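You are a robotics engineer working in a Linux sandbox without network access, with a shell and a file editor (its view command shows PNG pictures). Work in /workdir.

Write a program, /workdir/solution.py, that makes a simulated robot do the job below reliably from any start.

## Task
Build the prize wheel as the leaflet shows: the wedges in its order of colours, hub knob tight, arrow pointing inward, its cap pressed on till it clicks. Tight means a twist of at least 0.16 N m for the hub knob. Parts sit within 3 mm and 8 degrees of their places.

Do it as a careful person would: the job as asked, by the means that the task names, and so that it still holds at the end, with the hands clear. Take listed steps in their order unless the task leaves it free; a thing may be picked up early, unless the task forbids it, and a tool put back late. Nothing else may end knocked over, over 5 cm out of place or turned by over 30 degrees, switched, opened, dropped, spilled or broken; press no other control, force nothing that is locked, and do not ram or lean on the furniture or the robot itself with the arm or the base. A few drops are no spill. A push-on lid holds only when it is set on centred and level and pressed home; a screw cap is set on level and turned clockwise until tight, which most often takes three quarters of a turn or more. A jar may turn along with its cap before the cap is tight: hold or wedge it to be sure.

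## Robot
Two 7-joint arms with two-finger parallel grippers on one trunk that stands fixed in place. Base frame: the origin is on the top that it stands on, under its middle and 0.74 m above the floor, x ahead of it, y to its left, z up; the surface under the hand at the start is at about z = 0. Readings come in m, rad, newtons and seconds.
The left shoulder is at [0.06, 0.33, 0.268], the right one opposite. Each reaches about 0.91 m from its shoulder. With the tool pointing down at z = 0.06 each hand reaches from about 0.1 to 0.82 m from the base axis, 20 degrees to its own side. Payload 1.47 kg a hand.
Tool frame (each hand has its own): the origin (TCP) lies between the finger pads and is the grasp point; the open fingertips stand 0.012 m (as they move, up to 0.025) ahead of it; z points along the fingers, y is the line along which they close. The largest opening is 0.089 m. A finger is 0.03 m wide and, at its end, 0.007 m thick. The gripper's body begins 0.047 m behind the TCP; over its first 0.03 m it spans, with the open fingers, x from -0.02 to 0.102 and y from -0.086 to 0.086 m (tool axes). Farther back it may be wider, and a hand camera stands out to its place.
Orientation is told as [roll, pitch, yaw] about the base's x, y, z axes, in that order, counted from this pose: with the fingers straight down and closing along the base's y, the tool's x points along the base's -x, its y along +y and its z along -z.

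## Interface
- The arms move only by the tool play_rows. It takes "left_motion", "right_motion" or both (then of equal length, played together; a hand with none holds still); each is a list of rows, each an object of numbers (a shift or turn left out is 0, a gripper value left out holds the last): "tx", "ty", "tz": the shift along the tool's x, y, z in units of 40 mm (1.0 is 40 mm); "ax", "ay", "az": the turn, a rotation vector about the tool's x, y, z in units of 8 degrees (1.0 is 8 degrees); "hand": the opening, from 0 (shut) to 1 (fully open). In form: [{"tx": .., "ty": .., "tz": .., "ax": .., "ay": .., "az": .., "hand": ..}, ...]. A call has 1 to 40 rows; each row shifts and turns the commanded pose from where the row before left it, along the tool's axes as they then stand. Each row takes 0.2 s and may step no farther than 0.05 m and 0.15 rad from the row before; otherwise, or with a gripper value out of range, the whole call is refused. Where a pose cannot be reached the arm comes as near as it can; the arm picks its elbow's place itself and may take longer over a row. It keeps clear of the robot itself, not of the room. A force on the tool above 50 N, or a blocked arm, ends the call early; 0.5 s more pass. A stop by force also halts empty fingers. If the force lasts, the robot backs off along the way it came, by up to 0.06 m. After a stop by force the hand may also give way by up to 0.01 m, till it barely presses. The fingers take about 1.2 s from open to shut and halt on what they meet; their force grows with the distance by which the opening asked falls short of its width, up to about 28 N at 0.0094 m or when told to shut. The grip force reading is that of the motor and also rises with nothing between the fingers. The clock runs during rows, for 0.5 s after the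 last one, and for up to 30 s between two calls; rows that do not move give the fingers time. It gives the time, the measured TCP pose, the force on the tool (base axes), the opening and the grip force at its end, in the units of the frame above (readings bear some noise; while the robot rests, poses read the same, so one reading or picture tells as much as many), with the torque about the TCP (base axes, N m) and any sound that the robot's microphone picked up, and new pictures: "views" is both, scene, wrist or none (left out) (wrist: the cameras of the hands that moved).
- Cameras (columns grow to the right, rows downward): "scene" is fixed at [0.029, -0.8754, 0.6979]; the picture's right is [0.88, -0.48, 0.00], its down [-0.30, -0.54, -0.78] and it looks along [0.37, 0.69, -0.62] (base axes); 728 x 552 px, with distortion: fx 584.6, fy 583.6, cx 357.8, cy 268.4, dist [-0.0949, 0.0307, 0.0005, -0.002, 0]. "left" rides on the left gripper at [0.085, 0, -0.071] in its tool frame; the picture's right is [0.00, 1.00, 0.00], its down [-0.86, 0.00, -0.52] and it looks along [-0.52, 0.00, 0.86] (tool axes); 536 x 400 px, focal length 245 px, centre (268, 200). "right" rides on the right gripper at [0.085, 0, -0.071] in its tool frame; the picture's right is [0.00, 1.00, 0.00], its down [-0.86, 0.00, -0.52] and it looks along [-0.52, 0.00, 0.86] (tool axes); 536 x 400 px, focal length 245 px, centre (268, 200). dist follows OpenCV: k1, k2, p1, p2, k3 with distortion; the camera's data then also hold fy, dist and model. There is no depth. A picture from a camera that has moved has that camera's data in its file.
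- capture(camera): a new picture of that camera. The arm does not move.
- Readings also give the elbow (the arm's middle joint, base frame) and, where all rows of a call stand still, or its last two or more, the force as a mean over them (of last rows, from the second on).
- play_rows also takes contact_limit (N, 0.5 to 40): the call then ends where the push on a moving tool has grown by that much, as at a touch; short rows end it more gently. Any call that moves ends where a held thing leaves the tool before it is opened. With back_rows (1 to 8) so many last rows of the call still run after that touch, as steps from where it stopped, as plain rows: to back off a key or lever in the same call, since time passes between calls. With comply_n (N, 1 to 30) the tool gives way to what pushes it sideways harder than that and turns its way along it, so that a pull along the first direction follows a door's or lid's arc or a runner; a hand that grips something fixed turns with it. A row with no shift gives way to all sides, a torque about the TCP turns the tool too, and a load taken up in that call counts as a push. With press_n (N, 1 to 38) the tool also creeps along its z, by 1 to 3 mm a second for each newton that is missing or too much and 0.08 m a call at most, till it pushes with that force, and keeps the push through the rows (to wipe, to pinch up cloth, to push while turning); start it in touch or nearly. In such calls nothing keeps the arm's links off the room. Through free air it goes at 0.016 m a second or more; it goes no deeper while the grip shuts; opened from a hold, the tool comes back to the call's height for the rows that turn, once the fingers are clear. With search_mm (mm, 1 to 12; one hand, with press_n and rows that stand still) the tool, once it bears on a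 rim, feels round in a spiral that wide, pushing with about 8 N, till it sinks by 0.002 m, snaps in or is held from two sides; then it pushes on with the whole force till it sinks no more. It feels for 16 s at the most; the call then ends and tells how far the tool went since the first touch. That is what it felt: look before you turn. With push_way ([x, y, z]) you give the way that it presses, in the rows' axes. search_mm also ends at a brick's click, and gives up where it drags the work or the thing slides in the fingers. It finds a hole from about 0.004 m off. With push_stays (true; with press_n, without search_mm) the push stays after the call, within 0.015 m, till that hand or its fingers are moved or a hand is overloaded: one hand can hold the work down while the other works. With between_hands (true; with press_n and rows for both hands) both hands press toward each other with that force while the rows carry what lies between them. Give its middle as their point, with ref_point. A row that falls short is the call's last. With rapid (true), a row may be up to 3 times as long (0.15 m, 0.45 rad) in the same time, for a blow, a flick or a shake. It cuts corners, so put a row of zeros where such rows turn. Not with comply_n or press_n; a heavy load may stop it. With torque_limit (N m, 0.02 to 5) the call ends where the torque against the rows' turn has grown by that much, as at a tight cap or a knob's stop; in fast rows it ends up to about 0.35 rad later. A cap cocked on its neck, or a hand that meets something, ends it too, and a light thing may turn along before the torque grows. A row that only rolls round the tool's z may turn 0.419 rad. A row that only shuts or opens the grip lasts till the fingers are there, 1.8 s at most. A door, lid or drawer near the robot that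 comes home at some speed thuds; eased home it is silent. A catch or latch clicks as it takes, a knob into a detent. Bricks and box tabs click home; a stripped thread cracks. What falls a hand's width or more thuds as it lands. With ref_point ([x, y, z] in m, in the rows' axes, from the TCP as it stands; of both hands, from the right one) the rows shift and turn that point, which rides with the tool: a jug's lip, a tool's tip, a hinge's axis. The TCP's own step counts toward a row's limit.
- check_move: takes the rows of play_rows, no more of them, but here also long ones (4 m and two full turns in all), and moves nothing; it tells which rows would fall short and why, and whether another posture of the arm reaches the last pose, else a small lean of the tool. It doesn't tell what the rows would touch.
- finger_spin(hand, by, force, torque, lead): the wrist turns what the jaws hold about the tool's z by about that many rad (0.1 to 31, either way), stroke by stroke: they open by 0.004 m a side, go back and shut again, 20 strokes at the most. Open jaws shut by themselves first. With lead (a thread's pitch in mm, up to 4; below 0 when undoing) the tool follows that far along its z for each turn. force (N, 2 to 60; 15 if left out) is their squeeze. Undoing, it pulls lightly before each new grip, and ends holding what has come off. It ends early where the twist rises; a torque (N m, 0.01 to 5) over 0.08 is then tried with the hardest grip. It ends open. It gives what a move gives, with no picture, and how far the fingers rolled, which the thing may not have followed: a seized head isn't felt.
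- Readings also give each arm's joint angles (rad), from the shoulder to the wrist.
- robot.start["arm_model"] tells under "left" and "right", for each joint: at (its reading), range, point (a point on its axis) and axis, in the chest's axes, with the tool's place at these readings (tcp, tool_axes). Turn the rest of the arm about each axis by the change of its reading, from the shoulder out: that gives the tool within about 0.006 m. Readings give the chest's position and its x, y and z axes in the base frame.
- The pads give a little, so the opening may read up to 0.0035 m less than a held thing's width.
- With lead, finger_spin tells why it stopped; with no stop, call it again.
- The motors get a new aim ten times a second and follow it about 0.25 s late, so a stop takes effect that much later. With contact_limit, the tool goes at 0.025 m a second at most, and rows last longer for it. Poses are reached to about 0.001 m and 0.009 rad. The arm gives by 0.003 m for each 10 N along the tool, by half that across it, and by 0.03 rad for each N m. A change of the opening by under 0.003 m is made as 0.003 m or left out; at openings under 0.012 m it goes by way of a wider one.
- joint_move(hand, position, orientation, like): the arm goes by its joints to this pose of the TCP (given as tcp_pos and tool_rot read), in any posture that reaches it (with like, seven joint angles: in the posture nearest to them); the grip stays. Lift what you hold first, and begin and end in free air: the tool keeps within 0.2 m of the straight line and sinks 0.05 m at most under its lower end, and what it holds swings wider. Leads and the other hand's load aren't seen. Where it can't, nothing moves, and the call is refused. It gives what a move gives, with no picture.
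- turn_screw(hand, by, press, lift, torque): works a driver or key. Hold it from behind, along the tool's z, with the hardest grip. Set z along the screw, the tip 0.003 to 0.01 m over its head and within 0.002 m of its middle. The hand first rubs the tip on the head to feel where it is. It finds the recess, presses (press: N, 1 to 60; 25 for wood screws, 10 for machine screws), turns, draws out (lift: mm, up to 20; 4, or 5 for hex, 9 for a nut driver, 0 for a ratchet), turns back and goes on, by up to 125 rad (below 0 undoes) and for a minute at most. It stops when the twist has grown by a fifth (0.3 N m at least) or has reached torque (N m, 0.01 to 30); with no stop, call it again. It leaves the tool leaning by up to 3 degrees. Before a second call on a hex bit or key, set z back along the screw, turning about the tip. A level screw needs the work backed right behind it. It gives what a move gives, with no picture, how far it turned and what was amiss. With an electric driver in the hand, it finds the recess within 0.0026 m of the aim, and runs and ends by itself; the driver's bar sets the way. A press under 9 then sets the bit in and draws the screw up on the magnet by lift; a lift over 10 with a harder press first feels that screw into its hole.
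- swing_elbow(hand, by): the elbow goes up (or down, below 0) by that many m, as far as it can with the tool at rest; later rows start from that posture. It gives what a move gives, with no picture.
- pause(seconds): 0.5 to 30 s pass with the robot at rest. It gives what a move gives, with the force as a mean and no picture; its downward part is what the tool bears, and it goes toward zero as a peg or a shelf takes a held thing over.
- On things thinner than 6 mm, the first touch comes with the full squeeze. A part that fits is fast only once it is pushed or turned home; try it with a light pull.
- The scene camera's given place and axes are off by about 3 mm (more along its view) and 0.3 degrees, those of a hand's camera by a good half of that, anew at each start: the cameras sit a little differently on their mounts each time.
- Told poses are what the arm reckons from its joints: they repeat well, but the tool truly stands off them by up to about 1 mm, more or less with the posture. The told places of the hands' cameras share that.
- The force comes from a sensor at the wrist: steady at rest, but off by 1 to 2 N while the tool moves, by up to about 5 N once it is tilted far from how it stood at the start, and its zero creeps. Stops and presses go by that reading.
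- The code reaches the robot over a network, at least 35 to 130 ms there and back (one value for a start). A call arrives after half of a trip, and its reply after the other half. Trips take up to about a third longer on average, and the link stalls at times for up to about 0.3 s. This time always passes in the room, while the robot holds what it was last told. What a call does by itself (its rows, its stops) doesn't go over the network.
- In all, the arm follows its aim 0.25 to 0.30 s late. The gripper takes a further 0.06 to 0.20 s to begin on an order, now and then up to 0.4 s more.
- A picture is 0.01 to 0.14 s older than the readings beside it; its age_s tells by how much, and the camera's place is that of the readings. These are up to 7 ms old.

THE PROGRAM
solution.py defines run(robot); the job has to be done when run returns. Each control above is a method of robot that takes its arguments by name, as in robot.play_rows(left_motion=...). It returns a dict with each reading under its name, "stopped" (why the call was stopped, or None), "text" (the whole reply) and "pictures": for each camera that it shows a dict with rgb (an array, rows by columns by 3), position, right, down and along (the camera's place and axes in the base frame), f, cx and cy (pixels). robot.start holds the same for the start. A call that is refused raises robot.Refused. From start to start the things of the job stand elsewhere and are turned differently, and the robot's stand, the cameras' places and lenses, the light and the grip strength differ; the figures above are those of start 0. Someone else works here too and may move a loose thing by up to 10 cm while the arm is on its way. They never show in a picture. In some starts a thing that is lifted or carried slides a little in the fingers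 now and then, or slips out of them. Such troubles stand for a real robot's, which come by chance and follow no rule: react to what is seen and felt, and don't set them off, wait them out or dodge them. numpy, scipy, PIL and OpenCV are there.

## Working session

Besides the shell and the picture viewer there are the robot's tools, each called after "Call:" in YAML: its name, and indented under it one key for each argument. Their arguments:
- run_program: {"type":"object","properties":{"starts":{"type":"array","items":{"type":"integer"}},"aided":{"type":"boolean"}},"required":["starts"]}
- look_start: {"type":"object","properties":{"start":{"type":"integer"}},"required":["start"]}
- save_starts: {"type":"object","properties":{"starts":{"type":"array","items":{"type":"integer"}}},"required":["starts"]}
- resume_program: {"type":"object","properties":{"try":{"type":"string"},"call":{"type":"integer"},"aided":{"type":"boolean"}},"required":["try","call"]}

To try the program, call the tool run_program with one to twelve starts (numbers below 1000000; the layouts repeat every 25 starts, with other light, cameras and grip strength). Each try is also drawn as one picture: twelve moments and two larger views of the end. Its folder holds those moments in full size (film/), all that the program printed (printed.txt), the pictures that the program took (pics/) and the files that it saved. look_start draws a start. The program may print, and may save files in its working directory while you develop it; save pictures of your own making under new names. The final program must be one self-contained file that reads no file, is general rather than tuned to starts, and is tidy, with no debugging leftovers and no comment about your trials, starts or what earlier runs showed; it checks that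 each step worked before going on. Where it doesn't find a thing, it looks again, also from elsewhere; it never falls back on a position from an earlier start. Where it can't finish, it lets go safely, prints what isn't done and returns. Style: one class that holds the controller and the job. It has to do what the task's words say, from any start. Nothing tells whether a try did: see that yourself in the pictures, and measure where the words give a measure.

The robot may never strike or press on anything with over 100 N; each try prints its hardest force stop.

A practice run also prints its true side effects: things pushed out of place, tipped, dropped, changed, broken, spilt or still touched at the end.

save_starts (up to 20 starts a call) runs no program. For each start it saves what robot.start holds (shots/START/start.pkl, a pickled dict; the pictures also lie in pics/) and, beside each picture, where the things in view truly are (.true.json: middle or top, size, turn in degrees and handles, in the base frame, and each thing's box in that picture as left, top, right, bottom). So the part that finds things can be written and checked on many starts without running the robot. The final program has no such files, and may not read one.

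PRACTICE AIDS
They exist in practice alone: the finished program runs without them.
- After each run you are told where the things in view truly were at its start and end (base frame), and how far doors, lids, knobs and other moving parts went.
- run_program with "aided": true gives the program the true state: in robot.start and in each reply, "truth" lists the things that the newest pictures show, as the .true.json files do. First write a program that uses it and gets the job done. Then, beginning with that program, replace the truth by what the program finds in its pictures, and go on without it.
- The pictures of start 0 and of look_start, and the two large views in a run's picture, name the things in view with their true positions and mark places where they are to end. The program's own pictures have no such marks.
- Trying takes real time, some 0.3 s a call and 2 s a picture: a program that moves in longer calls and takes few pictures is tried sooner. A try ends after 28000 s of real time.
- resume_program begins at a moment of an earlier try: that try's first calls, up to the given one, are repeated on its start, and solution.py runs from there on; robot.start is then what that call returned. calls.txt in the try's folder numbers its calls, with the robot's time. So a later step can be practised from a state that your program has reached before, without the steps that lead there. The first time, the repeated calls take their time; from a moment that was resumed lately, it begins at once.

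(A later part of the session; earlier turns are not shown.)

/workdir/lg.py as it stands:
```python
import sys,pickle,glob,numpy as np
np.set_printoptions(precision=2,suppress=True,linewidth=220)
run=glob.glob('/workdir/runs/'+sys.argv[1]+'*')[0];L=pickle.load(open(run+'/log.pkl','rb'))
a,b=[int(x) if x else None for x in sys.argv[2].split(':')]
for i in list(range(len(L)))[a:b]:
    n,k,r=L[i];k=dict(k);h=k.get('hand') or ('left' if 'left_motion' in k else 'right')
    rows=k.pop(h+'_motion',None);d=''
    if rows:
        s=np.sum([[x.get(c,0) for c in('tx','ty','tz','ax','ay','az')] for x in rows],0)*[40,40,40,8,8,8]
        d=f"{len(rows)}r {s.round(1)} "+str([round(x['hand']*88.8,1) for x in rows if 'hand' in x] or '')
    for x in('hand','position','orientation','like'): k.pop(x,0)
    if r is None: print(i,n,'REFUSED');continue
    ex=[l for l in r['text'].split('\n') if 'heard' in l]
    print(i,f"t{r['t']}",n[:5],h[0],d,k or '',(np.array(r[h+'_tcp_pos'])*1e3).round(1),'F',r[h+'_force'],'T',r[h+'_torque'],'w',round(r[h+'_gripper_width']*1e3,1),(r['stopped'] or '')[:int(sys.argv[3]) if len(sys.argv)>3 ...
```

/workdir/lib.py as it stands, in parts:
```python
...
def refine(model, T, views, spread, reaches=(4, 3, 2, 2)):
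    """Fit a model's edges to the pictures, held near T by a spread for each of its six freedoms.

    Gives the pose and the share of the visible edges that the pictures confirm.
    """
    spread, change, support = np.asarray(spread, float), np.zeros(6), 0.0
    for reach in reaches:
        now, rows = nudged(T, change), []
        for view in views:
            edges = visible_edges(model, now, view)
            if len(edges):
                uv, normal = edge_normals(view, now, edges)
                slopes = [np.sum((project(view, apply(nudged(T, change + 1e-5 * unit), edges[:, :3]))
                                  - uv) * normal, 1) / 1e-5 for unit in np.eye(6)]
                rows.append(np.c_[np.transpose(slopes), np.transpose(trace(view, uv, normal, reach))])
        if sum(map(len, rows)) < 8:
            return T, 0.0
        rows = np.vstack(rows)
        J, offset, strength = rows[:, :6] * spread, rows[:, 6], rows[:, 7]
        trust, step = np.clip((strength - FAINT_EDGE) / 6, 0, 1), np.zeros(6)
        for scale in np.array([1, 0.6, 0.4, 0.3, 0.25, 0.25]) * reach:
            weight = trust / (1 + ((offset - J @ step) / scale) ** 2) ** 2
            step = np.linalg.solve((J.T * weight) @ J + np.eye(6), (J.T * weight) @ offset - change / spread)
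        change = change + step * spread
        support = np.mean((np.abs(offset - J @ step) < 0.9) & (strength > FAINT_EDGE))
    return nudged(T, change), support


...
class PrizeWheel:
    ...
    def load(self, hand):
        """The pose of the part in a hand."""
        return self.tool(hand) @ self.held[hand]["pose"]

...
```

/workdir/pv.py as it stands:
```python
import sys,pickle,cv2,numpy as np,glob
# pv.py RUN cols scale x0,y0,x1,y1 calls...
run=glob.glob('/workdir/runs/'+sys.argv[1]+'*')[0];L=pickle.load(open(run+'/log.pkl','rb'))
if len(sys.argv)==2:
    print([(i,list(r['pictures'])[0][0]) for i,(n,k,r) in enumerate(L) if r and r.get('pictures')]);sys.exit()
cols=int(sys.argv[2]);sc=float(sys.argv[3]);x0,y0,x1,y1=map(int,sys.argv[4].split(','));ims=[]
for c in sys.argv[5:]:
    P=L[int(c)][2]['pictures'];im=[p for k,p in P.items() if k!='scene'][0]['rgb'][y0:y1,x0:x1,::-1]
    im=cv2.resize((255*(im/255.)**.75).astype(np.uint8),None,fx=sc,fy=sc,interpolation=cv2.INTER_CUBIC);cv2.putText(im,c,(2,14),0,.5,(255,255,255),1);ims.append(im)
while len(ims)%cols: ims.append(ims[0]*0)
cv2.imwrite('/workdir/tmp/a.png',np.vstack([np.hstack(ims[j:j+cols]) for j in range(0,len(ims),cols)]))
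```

View /workdir/tmp/b.png

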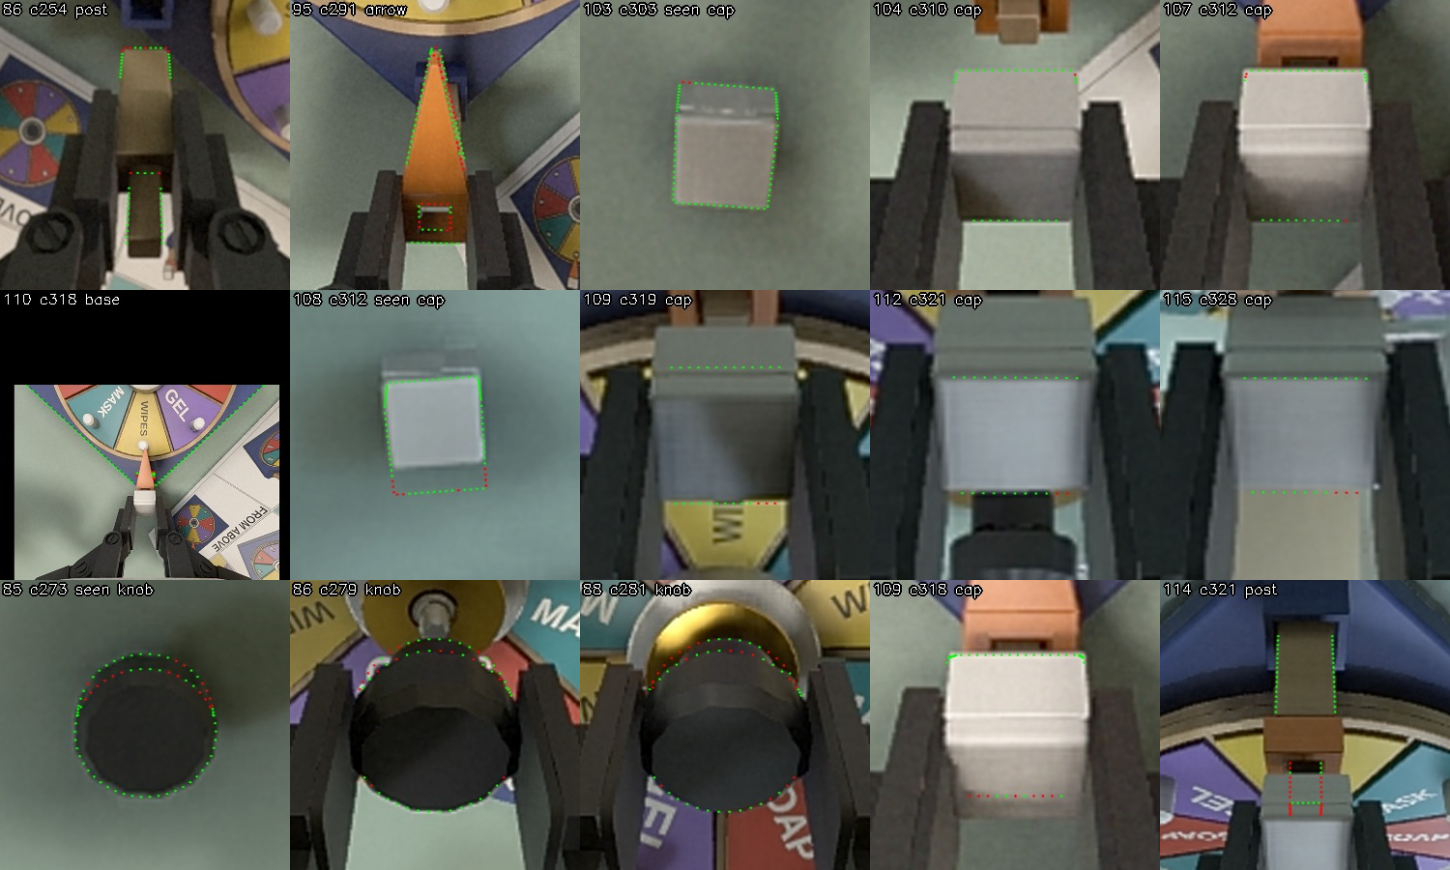

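View /workdir/tmp/a.png

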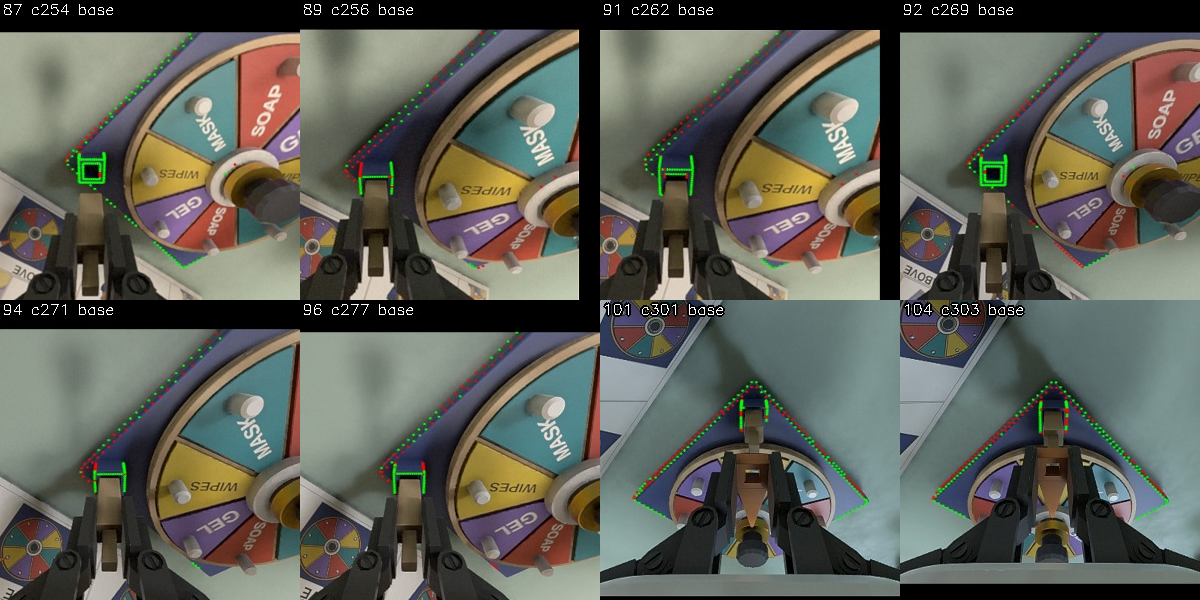

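```bash
cd /workdir && python3 - <<'E'
import pickle,numpy as np
L=pickle.load(open('runs/018_start30/log.pkl','rb'))
for i in range(196,len(L)):
    n,k,r=L[i]
    if r is None: print(i,n,np.round(k['position'],3),np.round(k['orientation'],2),np.round(k['like'],2));continue
    if n=='joint_move' or i>204: print(i,n,k.get('hand'),'L',r['left_tcp_pos'],r['left_joint angles'],r['left_elbow'],'R',r['right_tcp_pos'],r['right_elbow'])
E
python3 lg.py 018_start30 76:86 50; python3 pv.py 018_start27 | tail -c 200;  python3 pv.py 018_start32 | tail -c 200; python3 pv.py 013_start3 | tail -c 150;  python3 pv.py 014_start3 | tail -c 150
```

```text
198 joint_move right L [0.308, 0.4983, 0.33] [-0.581, -0.609, -0.012, 2.292, -0.005, 1.461, 0.005] [-0.044, 0.2619, 0.5381] R [0.3468, -0.2419, 0.3299] [-0.061, -0.3659, 0.5381]
199 joint_move left L [0.3915, 0.3588, 0.213] [0.62, -0.232, -0.817, 2.243, 0.098, 1.401, 1.424] [0.056, 0.3801, 0.5611] R [0.3463, -0.2412, 0.3299] [-0.061, -0.3659, 0.5381]
200 joint_move left L [0.4224, 0.2682, 0.1333] [1.874, 0.384, -1.735, 2.353, 0.36, 1.086, 2.635] [0.079, 0.217, 0.543] R [0.3462, -0.2412, 0.33] [-0.061, -0.3659, 0.5381]
205 play_rows None L [0.4223, 0.2679, 0.0385] [1.407, 0.456, -1.196, 2.416, 0.532, 0.836, 2.552] [0.132, 0.1941, 0.5231] R [0.3462, -0.2411, 0.3299] [-0.061, -0.3659, 0.5381]
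206 play_rows None L [0.4231, 0.2674, 0.0383] [1.405, 0.457, -1.192, 2.412, 0.532, 0.838, 2.552] [0.1318, 0.1932, 0.522] R [0.3462, -0.2412, 0.3299] [-0.061, -0.3659, 0.5381]
207 play_rows None L [0.4223, 0.2678, 0.1342] [1.89, 0.363, -1.749, 2.354, 0.34, 1.082, 2.662] [0.0788, 0.2238, 0.5452] R [0.3463, -0.2411, 0.3299] [-0.061, -0.3659, 0.5381]
208 joint_move [0.373 0.224 0.125] [-0.04 -0.3  -2.78] [ 1.27 -0.19 -1.01  2.45 -0.02  1.07  0.65]
209 joint_move [0.371 0.219 0.141] [-0.02 -0.33 -2.78] [ 1.24 -0.22 -0.98  2.42  0.    1.13  0.65]
76 t130.8 play_ l 4r [-15.6   0.4  70.1  -0.1  -0.1  -0.1] [36.0]  [418.7 415.6  62.4] F [0.3, 0.1, 0.2] T [0.01, 0.02, -0.01] w 35.6 
77 t132.3 play_ l 5r [-4.2 -0.2 23.8 -0.1 -0.2 -0.1]  {'contact_limit': 5, 'views': 'wrist'} [418.4 414.8  37.3] F [-0.1, -0.1, -0.1] T [0.01, -0.01, -0.01] w 35.6 
78 t133.2 play_ l 1r [ 0.5  0.  -0.8  0.4  0.4  0.1]   [418.1 415.3  38.5] F [0.1, 0.0, 0.2] T [0.02, 0.01, -0.01] w 35.6 
79 t134.6 play_ l 1r [0 0 0 0 0 0] [0.0]  [418.  415.3  38.4] F [0.0, 0.0, 0.3] T [0.02, 0.01, -0.01] w 11.9 
80 t136.1 play_ l 5r [ 19.   -0.2 -92.8  -0.   -0.    0. ]   [417.2 414.9 123.4] F [-0.3, 0.1, 0.0] T [-0.01, -0.04, 0.0] w 0.0 stopped in row 5 (left hand): the held thing left 
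81 t137.8 play_ l 5r [0 0 0 0 0 0]   [417.3 415.  123.4] F [0.2, 0.0, 0.0] T [0.0, 0.02, -0.01] w 0.0 
82 t139.2 play_ l 4r [  8.   -0.1 -39.2  -0.   -0.    0. ]   [417.1 415.  163.4] F [0.1, -0.1, -0.2] T [0.02, 0.02, -0.02] w 0.0 
83 t141.2 play_ l 1r [0 0 0 0 0 0] [88.8]  [417.3 415.  163.5] F [0.1, -0.1, -0.2] T [0.02, 0.02, -0.01] w 88.8 
84 t144.9 joint l   [425.9 517.1 130.6] F [0.1, -0.1, 0.2] T [0.02, 0.02, 0.0] w 88.8 
85 t145.7 play_ l 1r [0 0 0 0 0 0]  {'views': 'wrist'} [426.  516.9 130.6] F [0.0, -0.1, 0.3] T [0.03, 0.01, -0.01] w 88.8 
, 'l'), (249, 'l'), (254, 'l'), (256, 'l'), (262, 'l'), (282, 'l'), (284, 'r'), (286, 'r'), (291, 'r'), (293, 'r'), (300, 'r'), (303, 'r'), (305, 'r'), (310, 'r'), (312, 'r'), (318, 'r'), (341, 'r')]
, 'r'), (261, 'l'), (263, 'l'), (269, 'l'), (271, 'l'), (277, 'l'), (292, 'l'), (295, 'r'), (297, 'r'), (301, 'r'), (303, 'r'), (310, 'r'), (312, 'r'), (314, 'r'), (319, 'r'), (321, 'r'), (328, 'r')]
, 'l'), (95, 'r'), (98, 'r'), (106, 'r'), (108, 'r'), (114, 'r'), (118, 'r'), (120, 'r'), (123, 'r'), (128, 'r'), (130, 'r'), (133, 'r'), (138, 'r')]Traceback (most recent call last):
  File "/workdir/pv.py", line 3, in <module>
    run=glob.glob('/workdir/runs/'+sys.argv[1]+'*')[0];L=pickle.load(open(run+'/log.pkl','rb'))
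                                                                     ~~~~^^^^^^^^^^^^^^^^^^^^^
FileNotFoundError: [Errno 2] No such file or directory: '/workdir/runs/014_start3/log.pkl'
```

View /workdir/runs/018_start30/film/11_359s.png

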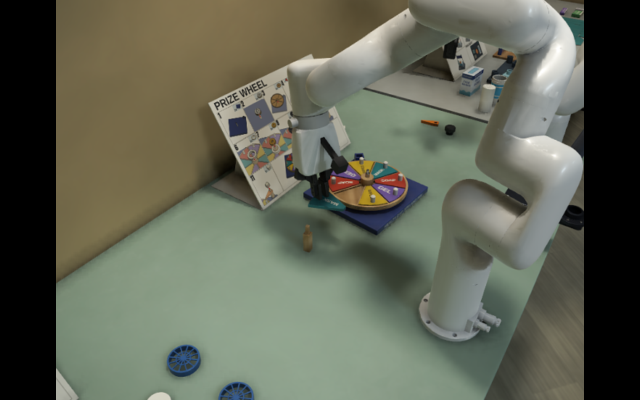

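```bash
cd /workdir && cat > pv2.py <<'E'
import sys,pickle,cv2,numpy as np,glob
# pv2.py cols scale x0,y0,x1,y1 RUN:c,c ...
cols=int(sys.argv[1]);sc=float(sys.argv[2]);x0,y0,x1,y1=map(int,sys.argv[3].split(','));ims=[]
for a in sys.argv[4:]:
    run,cs=a.split(':');L=pickle.load(open(glob.glob('/workdir/runs/'+run+'*')[0]+'/log.pkl','rb'))
    for c in cs.split(','):
        P=L[int(c)][2]['pictures'];im=[p for k,p in P.items() if k!='scene'][0]['rgb'][y0:y1,x0:x1,::-1]
        im=cv2.resize((255*(im/255.)**.75).astype(np.uint8),None,fx=sc,fy=sc,interpolation=cv2.INTER_CUBIC);cv2.putText(im,run[-2:]+' '+c,(2,14),0,.5,(255,255,255),1);ims.append(im)
while len(ims)%cols: ims.append(ims[0]*0)
cv2.imwrite('/workdir/tmp/a.png',np.vstack([np.hstack(ims[j:j+cols]) for j in range(0,len(ims),cols)]))
E
python3 pv2.py 4 4 223,190,313,280 018_start27:305,310 018_start32:314,319 013_start3:120,123,98,106
```

```text
(no output)
```

View /workdir/tmp/a.png

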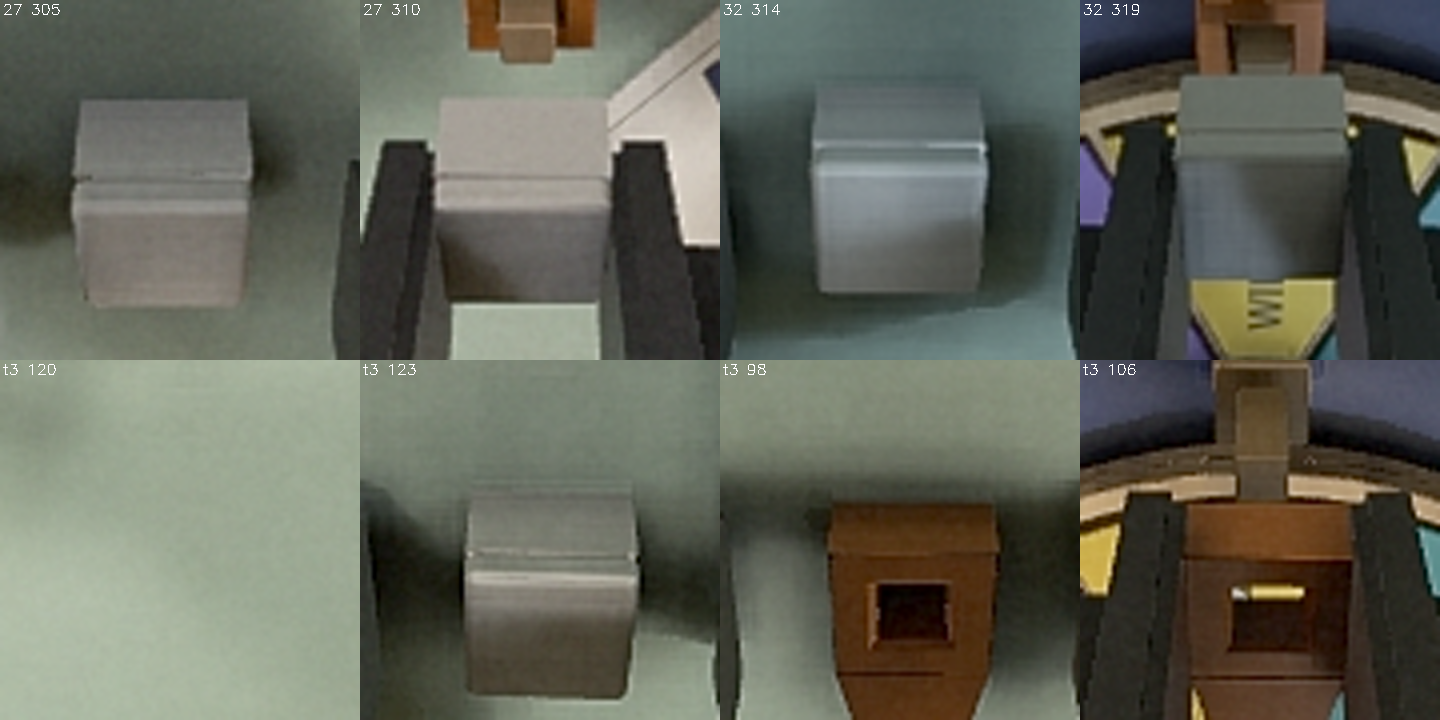

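```bash
cd /workdir && python3 pv2.py 3 2.6 170,40,366,230 018_start27:254,256,291 018_start32:269,271,303
```

```text
(no output)
```

View /workdir/tmp/a.png

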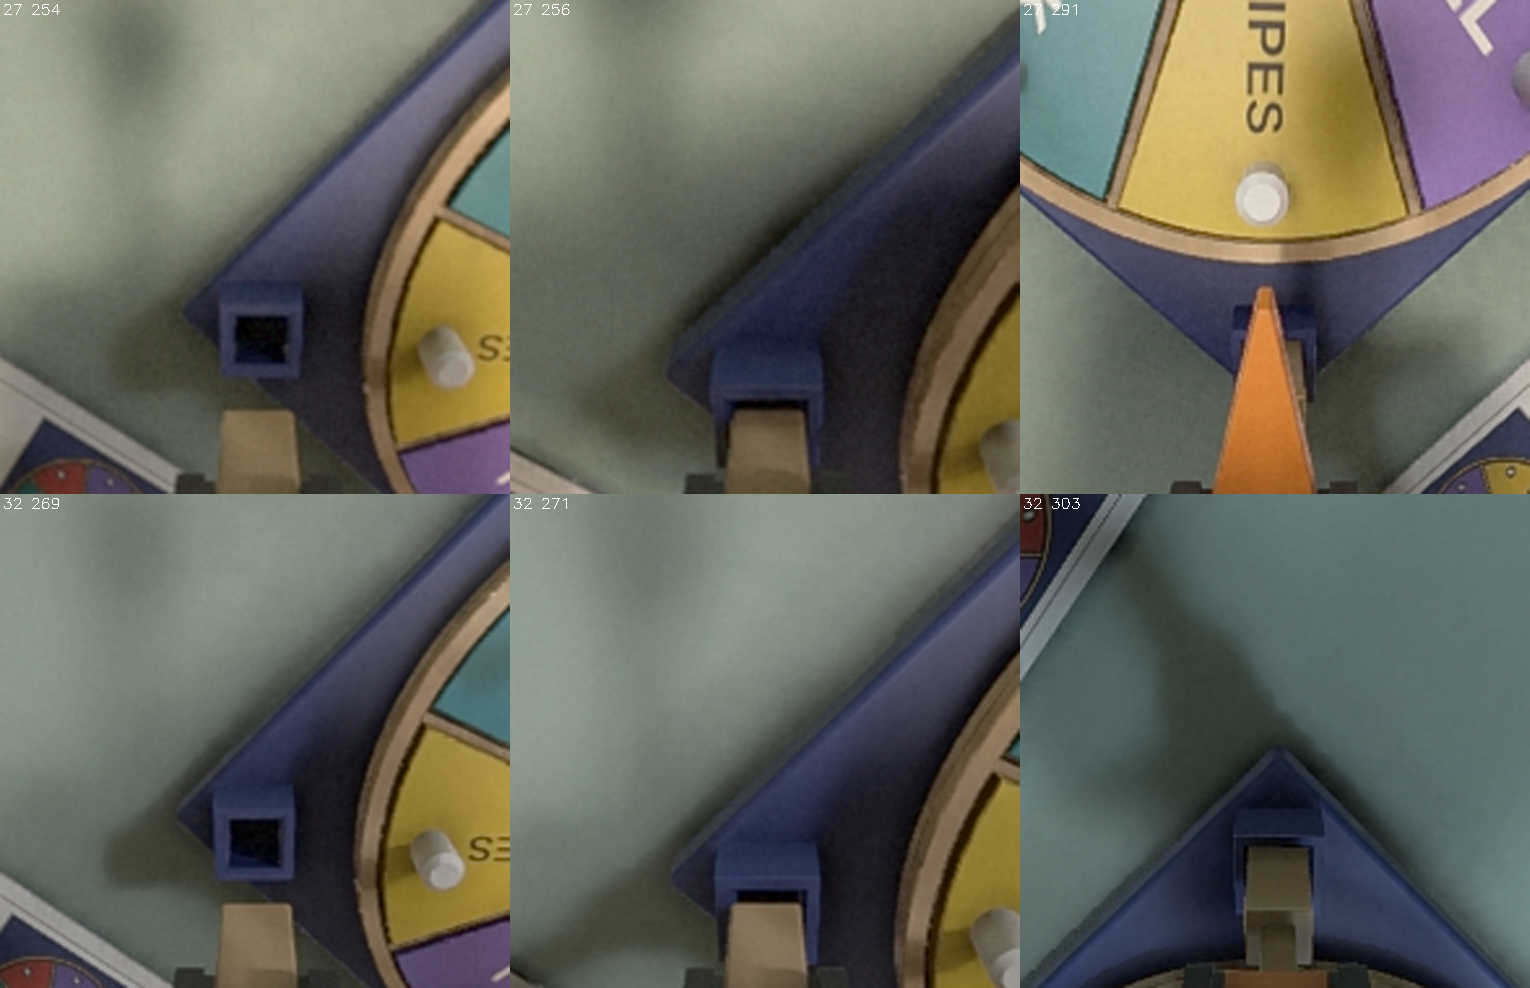

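```bash
cd /workdir && python3 - <<'E'
import glob,re
for s in (27,29,30,32):
    kind=None;o=[]
    for l in open(f'runs/018_start{s}/out.txt'):
        if l.startswith('t='): kind=l.split()[2]
        if l.startswith('   lower') and kind in('red','teal','purple','yellow'): o.append(l.split()[1]+':'+re.findall(r'-?[\d.]+',l.split('[')[1])[2])
    print(s,o)
E
grep -B1 "SLID" runs/018_start*/out.txt | grep fits | sed 's/  */ /g' | cut -c6-170
```

```text
27 ['0:-2.2', '0:-2.3', '0:-2.3', '0:-1.8', '0:-0.1', '0:-0.1', '0:-1.6', '0:-1.4']
29 ['0:-2.3', '0:-2.3', '0:-1.6', '0:-2.1', '0:-1.5', '0:-0.', '0:0.4', '0:-2.']
30 ['0:-0.7', '0:-2.1', '0:-2.2', '0:-1.6', '0:1.7', '0:0.', '0:-1.5']
32 ['0:-1.5', '0:-2.4', '0:-1.8', '0:-0.5', '0:-0.7', '0:-0.8', '0:-0.9', '0:-0.9']
018_start27/out.txt- fits [0.84 0.94 2.7 0.23] [-0.3 0.3 -0. 0.5 0.1 -5.9] [ -2. 0.3 1.9 3.9 113.8 -0.9]
018_start27/out.txt- fits [0.6 0.71 0.68 2. ] [ 0.4 -0.2 -0.1 -0.3 -0. -5.4] [ -1.6 -0.3 -1.9 -36.9 119.9 -1.7]
018_start27/out.txt- fits [ 0.61 0.97 0.24 -1.63] [ 0. 0.1 0. -0. -0. -2.6] [ -0.2 -1.5 1.5 -363.4 -3.8 -2.9]
018_start27/out.txt- fits [ 0.82 1. 0.18 -3.39] [-0.2 0.2 0. 0. 0. 3.4] [ 0.2 1.3 2.9 -69.4 -4.3 -0.6]
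018_start27/out.txt- fits [ 0.82 0.93 1.94 -1.46] [0.3 0.2 0. 0.1 0. 2. ] [ -0.1 -0.3 0.9 -340.8 -2.5 4.7]
018_start29/out.txt- fits [0.6 0.74 1.09 1.11] [-0.1 -0.3 0.1 -0.1 0.1 -0. ] [ -4.3 -3.8 -0.4 -254.2 272.2 -1.1]
018_start32/out.txt- fits [0.72 1. 2.11 7.86] [ 0. 0. 0. -0. -0. 3.5] [ -0.3 -0. -6.3 -8.3 502.1 1.2]
018_start32/out.txt- fits [0.5 0.96 2.43 3.43] [-0.6 -0. -0.1 -0. 0. 0.6] [ 1.7 -0. 1.5 7. 301.3 -0.3]
018_start32/out.txt- fits [0.83 1. 0.02 4.52] [ 1.5 -0. 0.1 0. 0.1 0.1] [ 4.5 0. -0.2 -2.4 2. -0. ]
```

```bash
cd /workdir && wc -l src/*.py && cat src/head.py src/geo.py
```

```text
  217 src/ctl.py
  214 src/geo.py
   43 src/head.py
  540 src/job.py
  133 src/kin.py
   50 src/leaf.py
  124 src/parts.py
  187 src/see.py
   68 src/survey.py
 1576 total
"""Builds the prize wheel with two arms, guided by the cameras on the hands."""
import heapq
from itertools import chain

import cv2
import numpy as np
from numpy.linalg import inv, norm
from scipy.spatial.transform import Rotation

X, Y, Z = np.eye(3)
HANDS = ("left", "right")
DOWN = np.diag([-1.0, 1.0, -1.0])
LENS = np.array([[0, -0.85588, -0.51718, 0.085], [1, 0, 0, 0], [0, -0.51718, 0.85588, -0.071], [0, 0, 0, 1]])
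WIDEST = 0.0888
CARRY_HEIGHT = 0.095
JOINT_ROOM = np.array([0.4, 0.4, 0.4, 0.16, 0.4, 0.4, 0.4])
FAINT_EDGE = 2.0
FIXED = 1e-4
FAIR, SURE = 0.4, 0.62
STOPOVER = 2.0
KNOB_TORQUE = 0.24
HARDEST_PUSH = 44
OPPONENT_COLOURS = np.array([[0.33, 0.9, -0.45], [0.34, -0.9, -0.45], [0.33, 0, 0.9]], np.float32)
OFF_TABLE = 0.075
TABLE_TINT = np.array([-0.12, -0.08])

# Colours as ranges of hue (degrees), saturation and log brightness against the table.
COLOURS = {
    "blue": ((86, 140), (0.15, 9), (-9, 9)),
    "purple": ((45, 88), (0.18, 9), (-9, 9)),
    "red": ((-30, 20), (0.25, 9), (-9, 9)),
    "orange": ((-72, -32), (0.38, 9), (-9, 9)),
    "wood": ((-85, -35), (0.13, 0.6), (-9, 9)),
    "yellow": ((-100, -66), (0.25, 9), (-9, 9)),
    "brass": ((-105, -50), (0.12, 9), (-9, 9)),
    "teal": ((150, 195), (0.18, 9), (-9, 9)),
    "white": ((0, 360), (0, 0.09), (-0.6, 9)),
    "steel": ((0, 360), (0, 0.25), (-9, 9)),
    "black": ((0, 360), (0, 0.2), (-9, -0.3)),
    "print": ((0, 360), (0.2, 9), (-9, 9)),
}


def turn(axis, angle):
    """Rotation matrices about one axis, for one angle or an array of them."""
    return Rotation.from_rotvec(np.multiply.outer(angle, np.asarray(axis, float))).as_matrix()


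def frame(position=(0, 0, 0), yaw=0.0, axes=None):
    T = np.eye(4)
    T[:3, :3] = turn(Z, yaw) if axes is None else axes
    T[:3, 3] = position
    return T


def raised(T, height):
    return frame([0, 0, height]) @ T


def apply(T, points):
    return np.asarray(points, float) @ T[:3, :3].T + T[:3, 3]


def yaw_of(T):
    return np.arctan2(T[1, 0], T[0, 0])


def wrap(angle, period=2 * np.pi):
    return (angle + period / 2) % period - period / 2


def circle(radius, centre=(0, 0), count=48):
    a = np.arange(count) * 2 * np.pi / count
    return np.c_[np.cos(a), np.sin(a)] * radius + centre


def square(side, centre=(0, 0), yaw=0.0):
    a = yaw + np.pi / 4 + np.arange(4) * np.pi / 2
    return np.c_[np.cos(a), np.sin(a)] * side / np.sqrt(2) + centre


def line(start, end, face_a, face_b, step):
    """Samples of the edge between two faces, as rows of point, tangent and both normals."""
    start, end = np.asarray(start, float), np.asarray(end, float)
    length = norm(end - start)
    count = max(1, int(length / step))
    share = (np.arange(count) + 0.5) / count
    rest = np.r_[(end - start) / length, face_a, face_b]
    return np.c_[start + np.outer(share, end - start), np.tile(rest, (count, 1))]


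def prism(outline, low, high, step=0.002, foot=True, crisp=True, holes=()):
    """An upright convex solid: the edges that a camera may see, and its corners.

    The top edges of one that is not crisp count only where they are part of its outline.
    """
    edges = []
    for ring, outer in [(outline, True)] + [(hole[::-1], False) for hole in holes]:
        ahead = np.roll(ring, -1, axis=0)
        normals = np.cross(np.c_[ahead - ring, np.zeros(len(ring))], Z)
        normals /= norm(normals, axis=1)[:, None]
        for a, b, n, before in zip(ring, ahead, normals, np.roll(normals, 1, axis=0)):
            edges.append(line([*a, high], [*b, high], n, Z if crisp else 0.1 * Z, step))
            if outer and foot:
                edges.append(line([*a, low], [*b, low], n, -Z, step))
            if outer:
                edges.append(line([*a, low + 0.001], [*a, high - 0.001], n, before, step))
    corners = np.vstack([np.c_[outline, np.full(len(outline), z)] for z in (low, high)])
    return np.vstack(edges), corners


def encloses(corners, points, margin):
    """Which of these points lie within a prism, by at least a margin."""
    outline = corners[:len(corners) // 2]
    inward = np.cross(Z, np.roll(outline, -1, axis=0) - outline)
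    depth = np.einsum("nmi,mi->nm", points[:, None] - outline, inward / norm(inward, axis=1)[:, None]).min(1)
    return (depth > margin) & (points[:, 2] > corners[0, 2] + margin) & (points[:, 2] < corners[-1, 2] - margin)


def project(view, points):
    """Pixel positions of points in the base frame; far outside for those behind the camera."""
    local = (np.asarray(points, float) - view["pose"][:3, 3]) @ view["pose"][:3, :3]
    depth = np.maximum(local[..., 2], 1e-4)
    x, y = local[..., 0] / depth, local[..., 1] / depth
    k1, k2, p1, p2, k3 = view["dist"]
    if k1:
        r = np.minimum(x * x + y * y, 2.0)
        gain = 1 + r * (k1 + r * (k2 + r * k3))
        x, y = (x * gain + 2 * p1 * x * y + p2 * (r + 2 * x * x),
                y * gain + 2 * p2 * x * y + p1 * (r + 2 * y * y))
    return np.clip(np.stack([x, y], -1) * view["focal"] + view["centre"], -2e3, 2e3)


def unproject(view, pixels, height):
    """Where the rays through these pixels meet a level plane; NaN where they do not."""
    K = np.diag([*view["focal"], 1.0])
    K[:2, 2] = view["centre"]
    flat = cv2.undistortPoints(np.asarray(pixels, float).reshape(-1, 1, 2), K, view["dist"])
    rays = np.c_[flat[:, 0], np.ones(len(flat))] @ view["pose"][:3, :3].T
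    eye = view["pose"][:3, 3]
    return eye + rays * ((height - eye[2]) / np.where(rays[:, 2] < -0.05, rays[:, 2], np.nan))[:, None]


def sample(image, pixels):
    """Bilinear values at an array of pixel positions; zero outside the image."""
    flat = np.asarray(pixels, np.float32).reshape(-1, 2)
    padded = np.resize(flat, (-(-len(flat) // 1024), 1024, 2))
    values = cv2.remap(image, padded, None, cv2.INTER_LINEAR)
    return values.reshape(-1, *image.shape[2:])[:len(flat)].reshape(pixels.shape[:-1] + image.shape[2:])


def paint(mask, view, corners, value=1):
    hull = cv2.convexHull(np.round(project(view, corners)).astype(np.int32))
    cv2.fillConvexPoly(mask, hull, value)


def visible_edges(model, T, view):
    """The edge samples of a model at pose T that this view shows."""
    eye = apply(inv(T), view["pose"][:3, 3])
    mask = view["hidden"].copy()
    found = []
    for edges, corners in model[::-1]:
        sight = eye - edges[:, :3]
        front_a = np.sum(sight * edges[:, 6:9], 1) > 0
        front_b = np.sum(sight * edges[:, 9:12], 1) > 0
        seen = edges[(front_a != front_b) | (front_a & (edges[:, 11] > 0.5))]
        if len(seen):
            free = 1 - cv2.dilate(mask, np.ones((5, 5), np.uint8))
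            found.append(seen[sample(free, project(view, apply(T, seen[:, :3]))) > 0])
        if len(corners):
            paint(mask, view, apply(T, corners))
    return np.vstack(found) if found else np.zeros((0, 12))


def edge_normals(view, T, edges):
    """Pixel positions of edge samples and the unit normals of the edges there."""
    uv = project(view, apply(T, edges[:, :3]))
    along = project(view, apply(T, edges[:, :3] + 1e-4 * edges[:, 3:6])) - uv
    along /= norm(along, axis=1)[:, None] + 1e-12
    return uv, along[:, ::-1] * [1, -1]


def trace(view, uv, normal, reach):
    """Signed distance along each normal to the clearest colour step nearby, and its strength."""
    steps = np.arange(-reach - 0.5, reach + 0.6, 0.5)
    spots = uv[:, None] + steps[None, :, None] * normal[:, None]
    along = normal[:, None, ::-1] * [1, -1]
    slope = sum(sample(view["du"], spots + k * along) * normal[:, None, :1]
                + sample(view["dv"], spots + k * along) * normal[:, None, 1:] for k in (-1, 0, 1))
    strength = norm(slope, axis=2) / 3
    left, mid, right = strength[:, :-2], strength[:, 1:-1], strength[:, 2:]
    merit = np.where((mid > left) & (mid >= right), mid, 0) * np.exp(-0.7 * (steps[1:-1] / reach) ** 2)
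    rows, best = np.arange(len(uv)), merit.argmax(1)
    a, b, c = left[rows, best], mid[rows, best], right[rows, best]
    offset = steps[1:-1][best] + 0.25 * np.clip((a - c) / np.minimum(a - 2 * b + c, -1e-6), -1, 1)
    return offset, np.where(merit[rows, best] > 0, b, 0)


def nudged(T, change):
    """T shifted and turned about its own origin, by a change given in its own axes."""
    return T @ frame(change[:3], axes=Rotation.from_rotvec(change[3:]).as_matrix())


def refine(model, T, views, spread, reaches=(4, 3, 2, 2)):
    """Fit a model's edges to the pictures, held near T by a spread for each of its six freedoms.

    Gives the pose and the share of the visible edges that the pictures confirm.
    """
    spread, change, support = np.asarray(spread, float), np.zeros(6), 0.0
    for reach in reaches:
        now, rows = nudged(T, change), []
        for view in views:
            edges = visible_edges(model, now, view)
            if len(edges):
                uv, normal = edge_normals(view, now, edges)
                slopes = [np.sum((project(view, apply(nudged(T, change + 1e-5 * unit), edges[:, :3]))
                                  - uv) * normal, 1) / 1e-5 for unit in np.eye(6)]
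                rows.append(np.c_[np.transpose(slopes), np.transpose(trace(view, uv, normal, reach))])
        if sum(map(len, rows)) < 8:
            return T, 0.0
        rows = np.vstack(rows)
        J, offset, strength = rows[:, :6] * spread, rows[:, 6], rows[:, 7]
        trust, step = np.clip((strength - FAINT_EDGE) / 6, 0, 1), np.zeros(6)
        for scale in np.array([1, 0.6, 0.4, 0.3, 0.25, 0.25]) * reach:
            weight = trust / (1 + ((offset - J @ step) / scale) ** 2) ** 2
            step = np.linalg.solve((J.T * weight) @ J + np.eye(6), (J.T * weight) @ offset - change / spread)
        change = change + step * spread
        support = np.mean((np.abs(offset - J @ step) < 0.9) & (strength > FAINT_EDGE))
    return nudged(T, change), support


def best_match(model, poses, shifts, views):
    """Of these poses, each with all of these shifts, the one whose edges lie best on those of the pictures."""
    best = (-1.0, poses[0])
    for T in poses:
        total, count = np.zeros(len(shifts)), 10
        for view in views:
            edges = visible_edges(model, T, view)
            edges = edges[::len(edges) // 100 + 1]
            if len(edges):
                normal = edge_normals(view, T, edges)[1]
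                uv = project(view, apply(T, edges[:, :3]) + shifts[:, None])
                slope = norm(sample(view["du"], uv) * normal[:, :1] + sample(view["dv"], uv) * normal[:, 1:], axis=2)
                total, count = total + np.sum(slope / (slope + 8), 1), count + len(edges)
        if total.max() / count > best[0]:
            best = (total.max() / count, frame(shifts[total.argmax()]) @ T)
    return best[1]


def search(model, T, views, radius, turns=(0.0,)):
    """The best match on a level grid of shifts and turns round T."""
    pixel = min(norm(view["pose"][:3, 3] - T[:3, 3]) / view["focal"][0] for view in views)
    ticks = np.linspace(-radius, radius, 2 * int(np.clip(radius / (1.5 * pixel), 1, 12)) + 1)
    shifts = np.stack(np.meshgrid(ticks, ticks, [0.0]), -1).reshape(-1, 3) @ T[:3, :3].T
    return best_match(model, [T @ frame(yaw=angle) for angle in turns], shifts, views)
```

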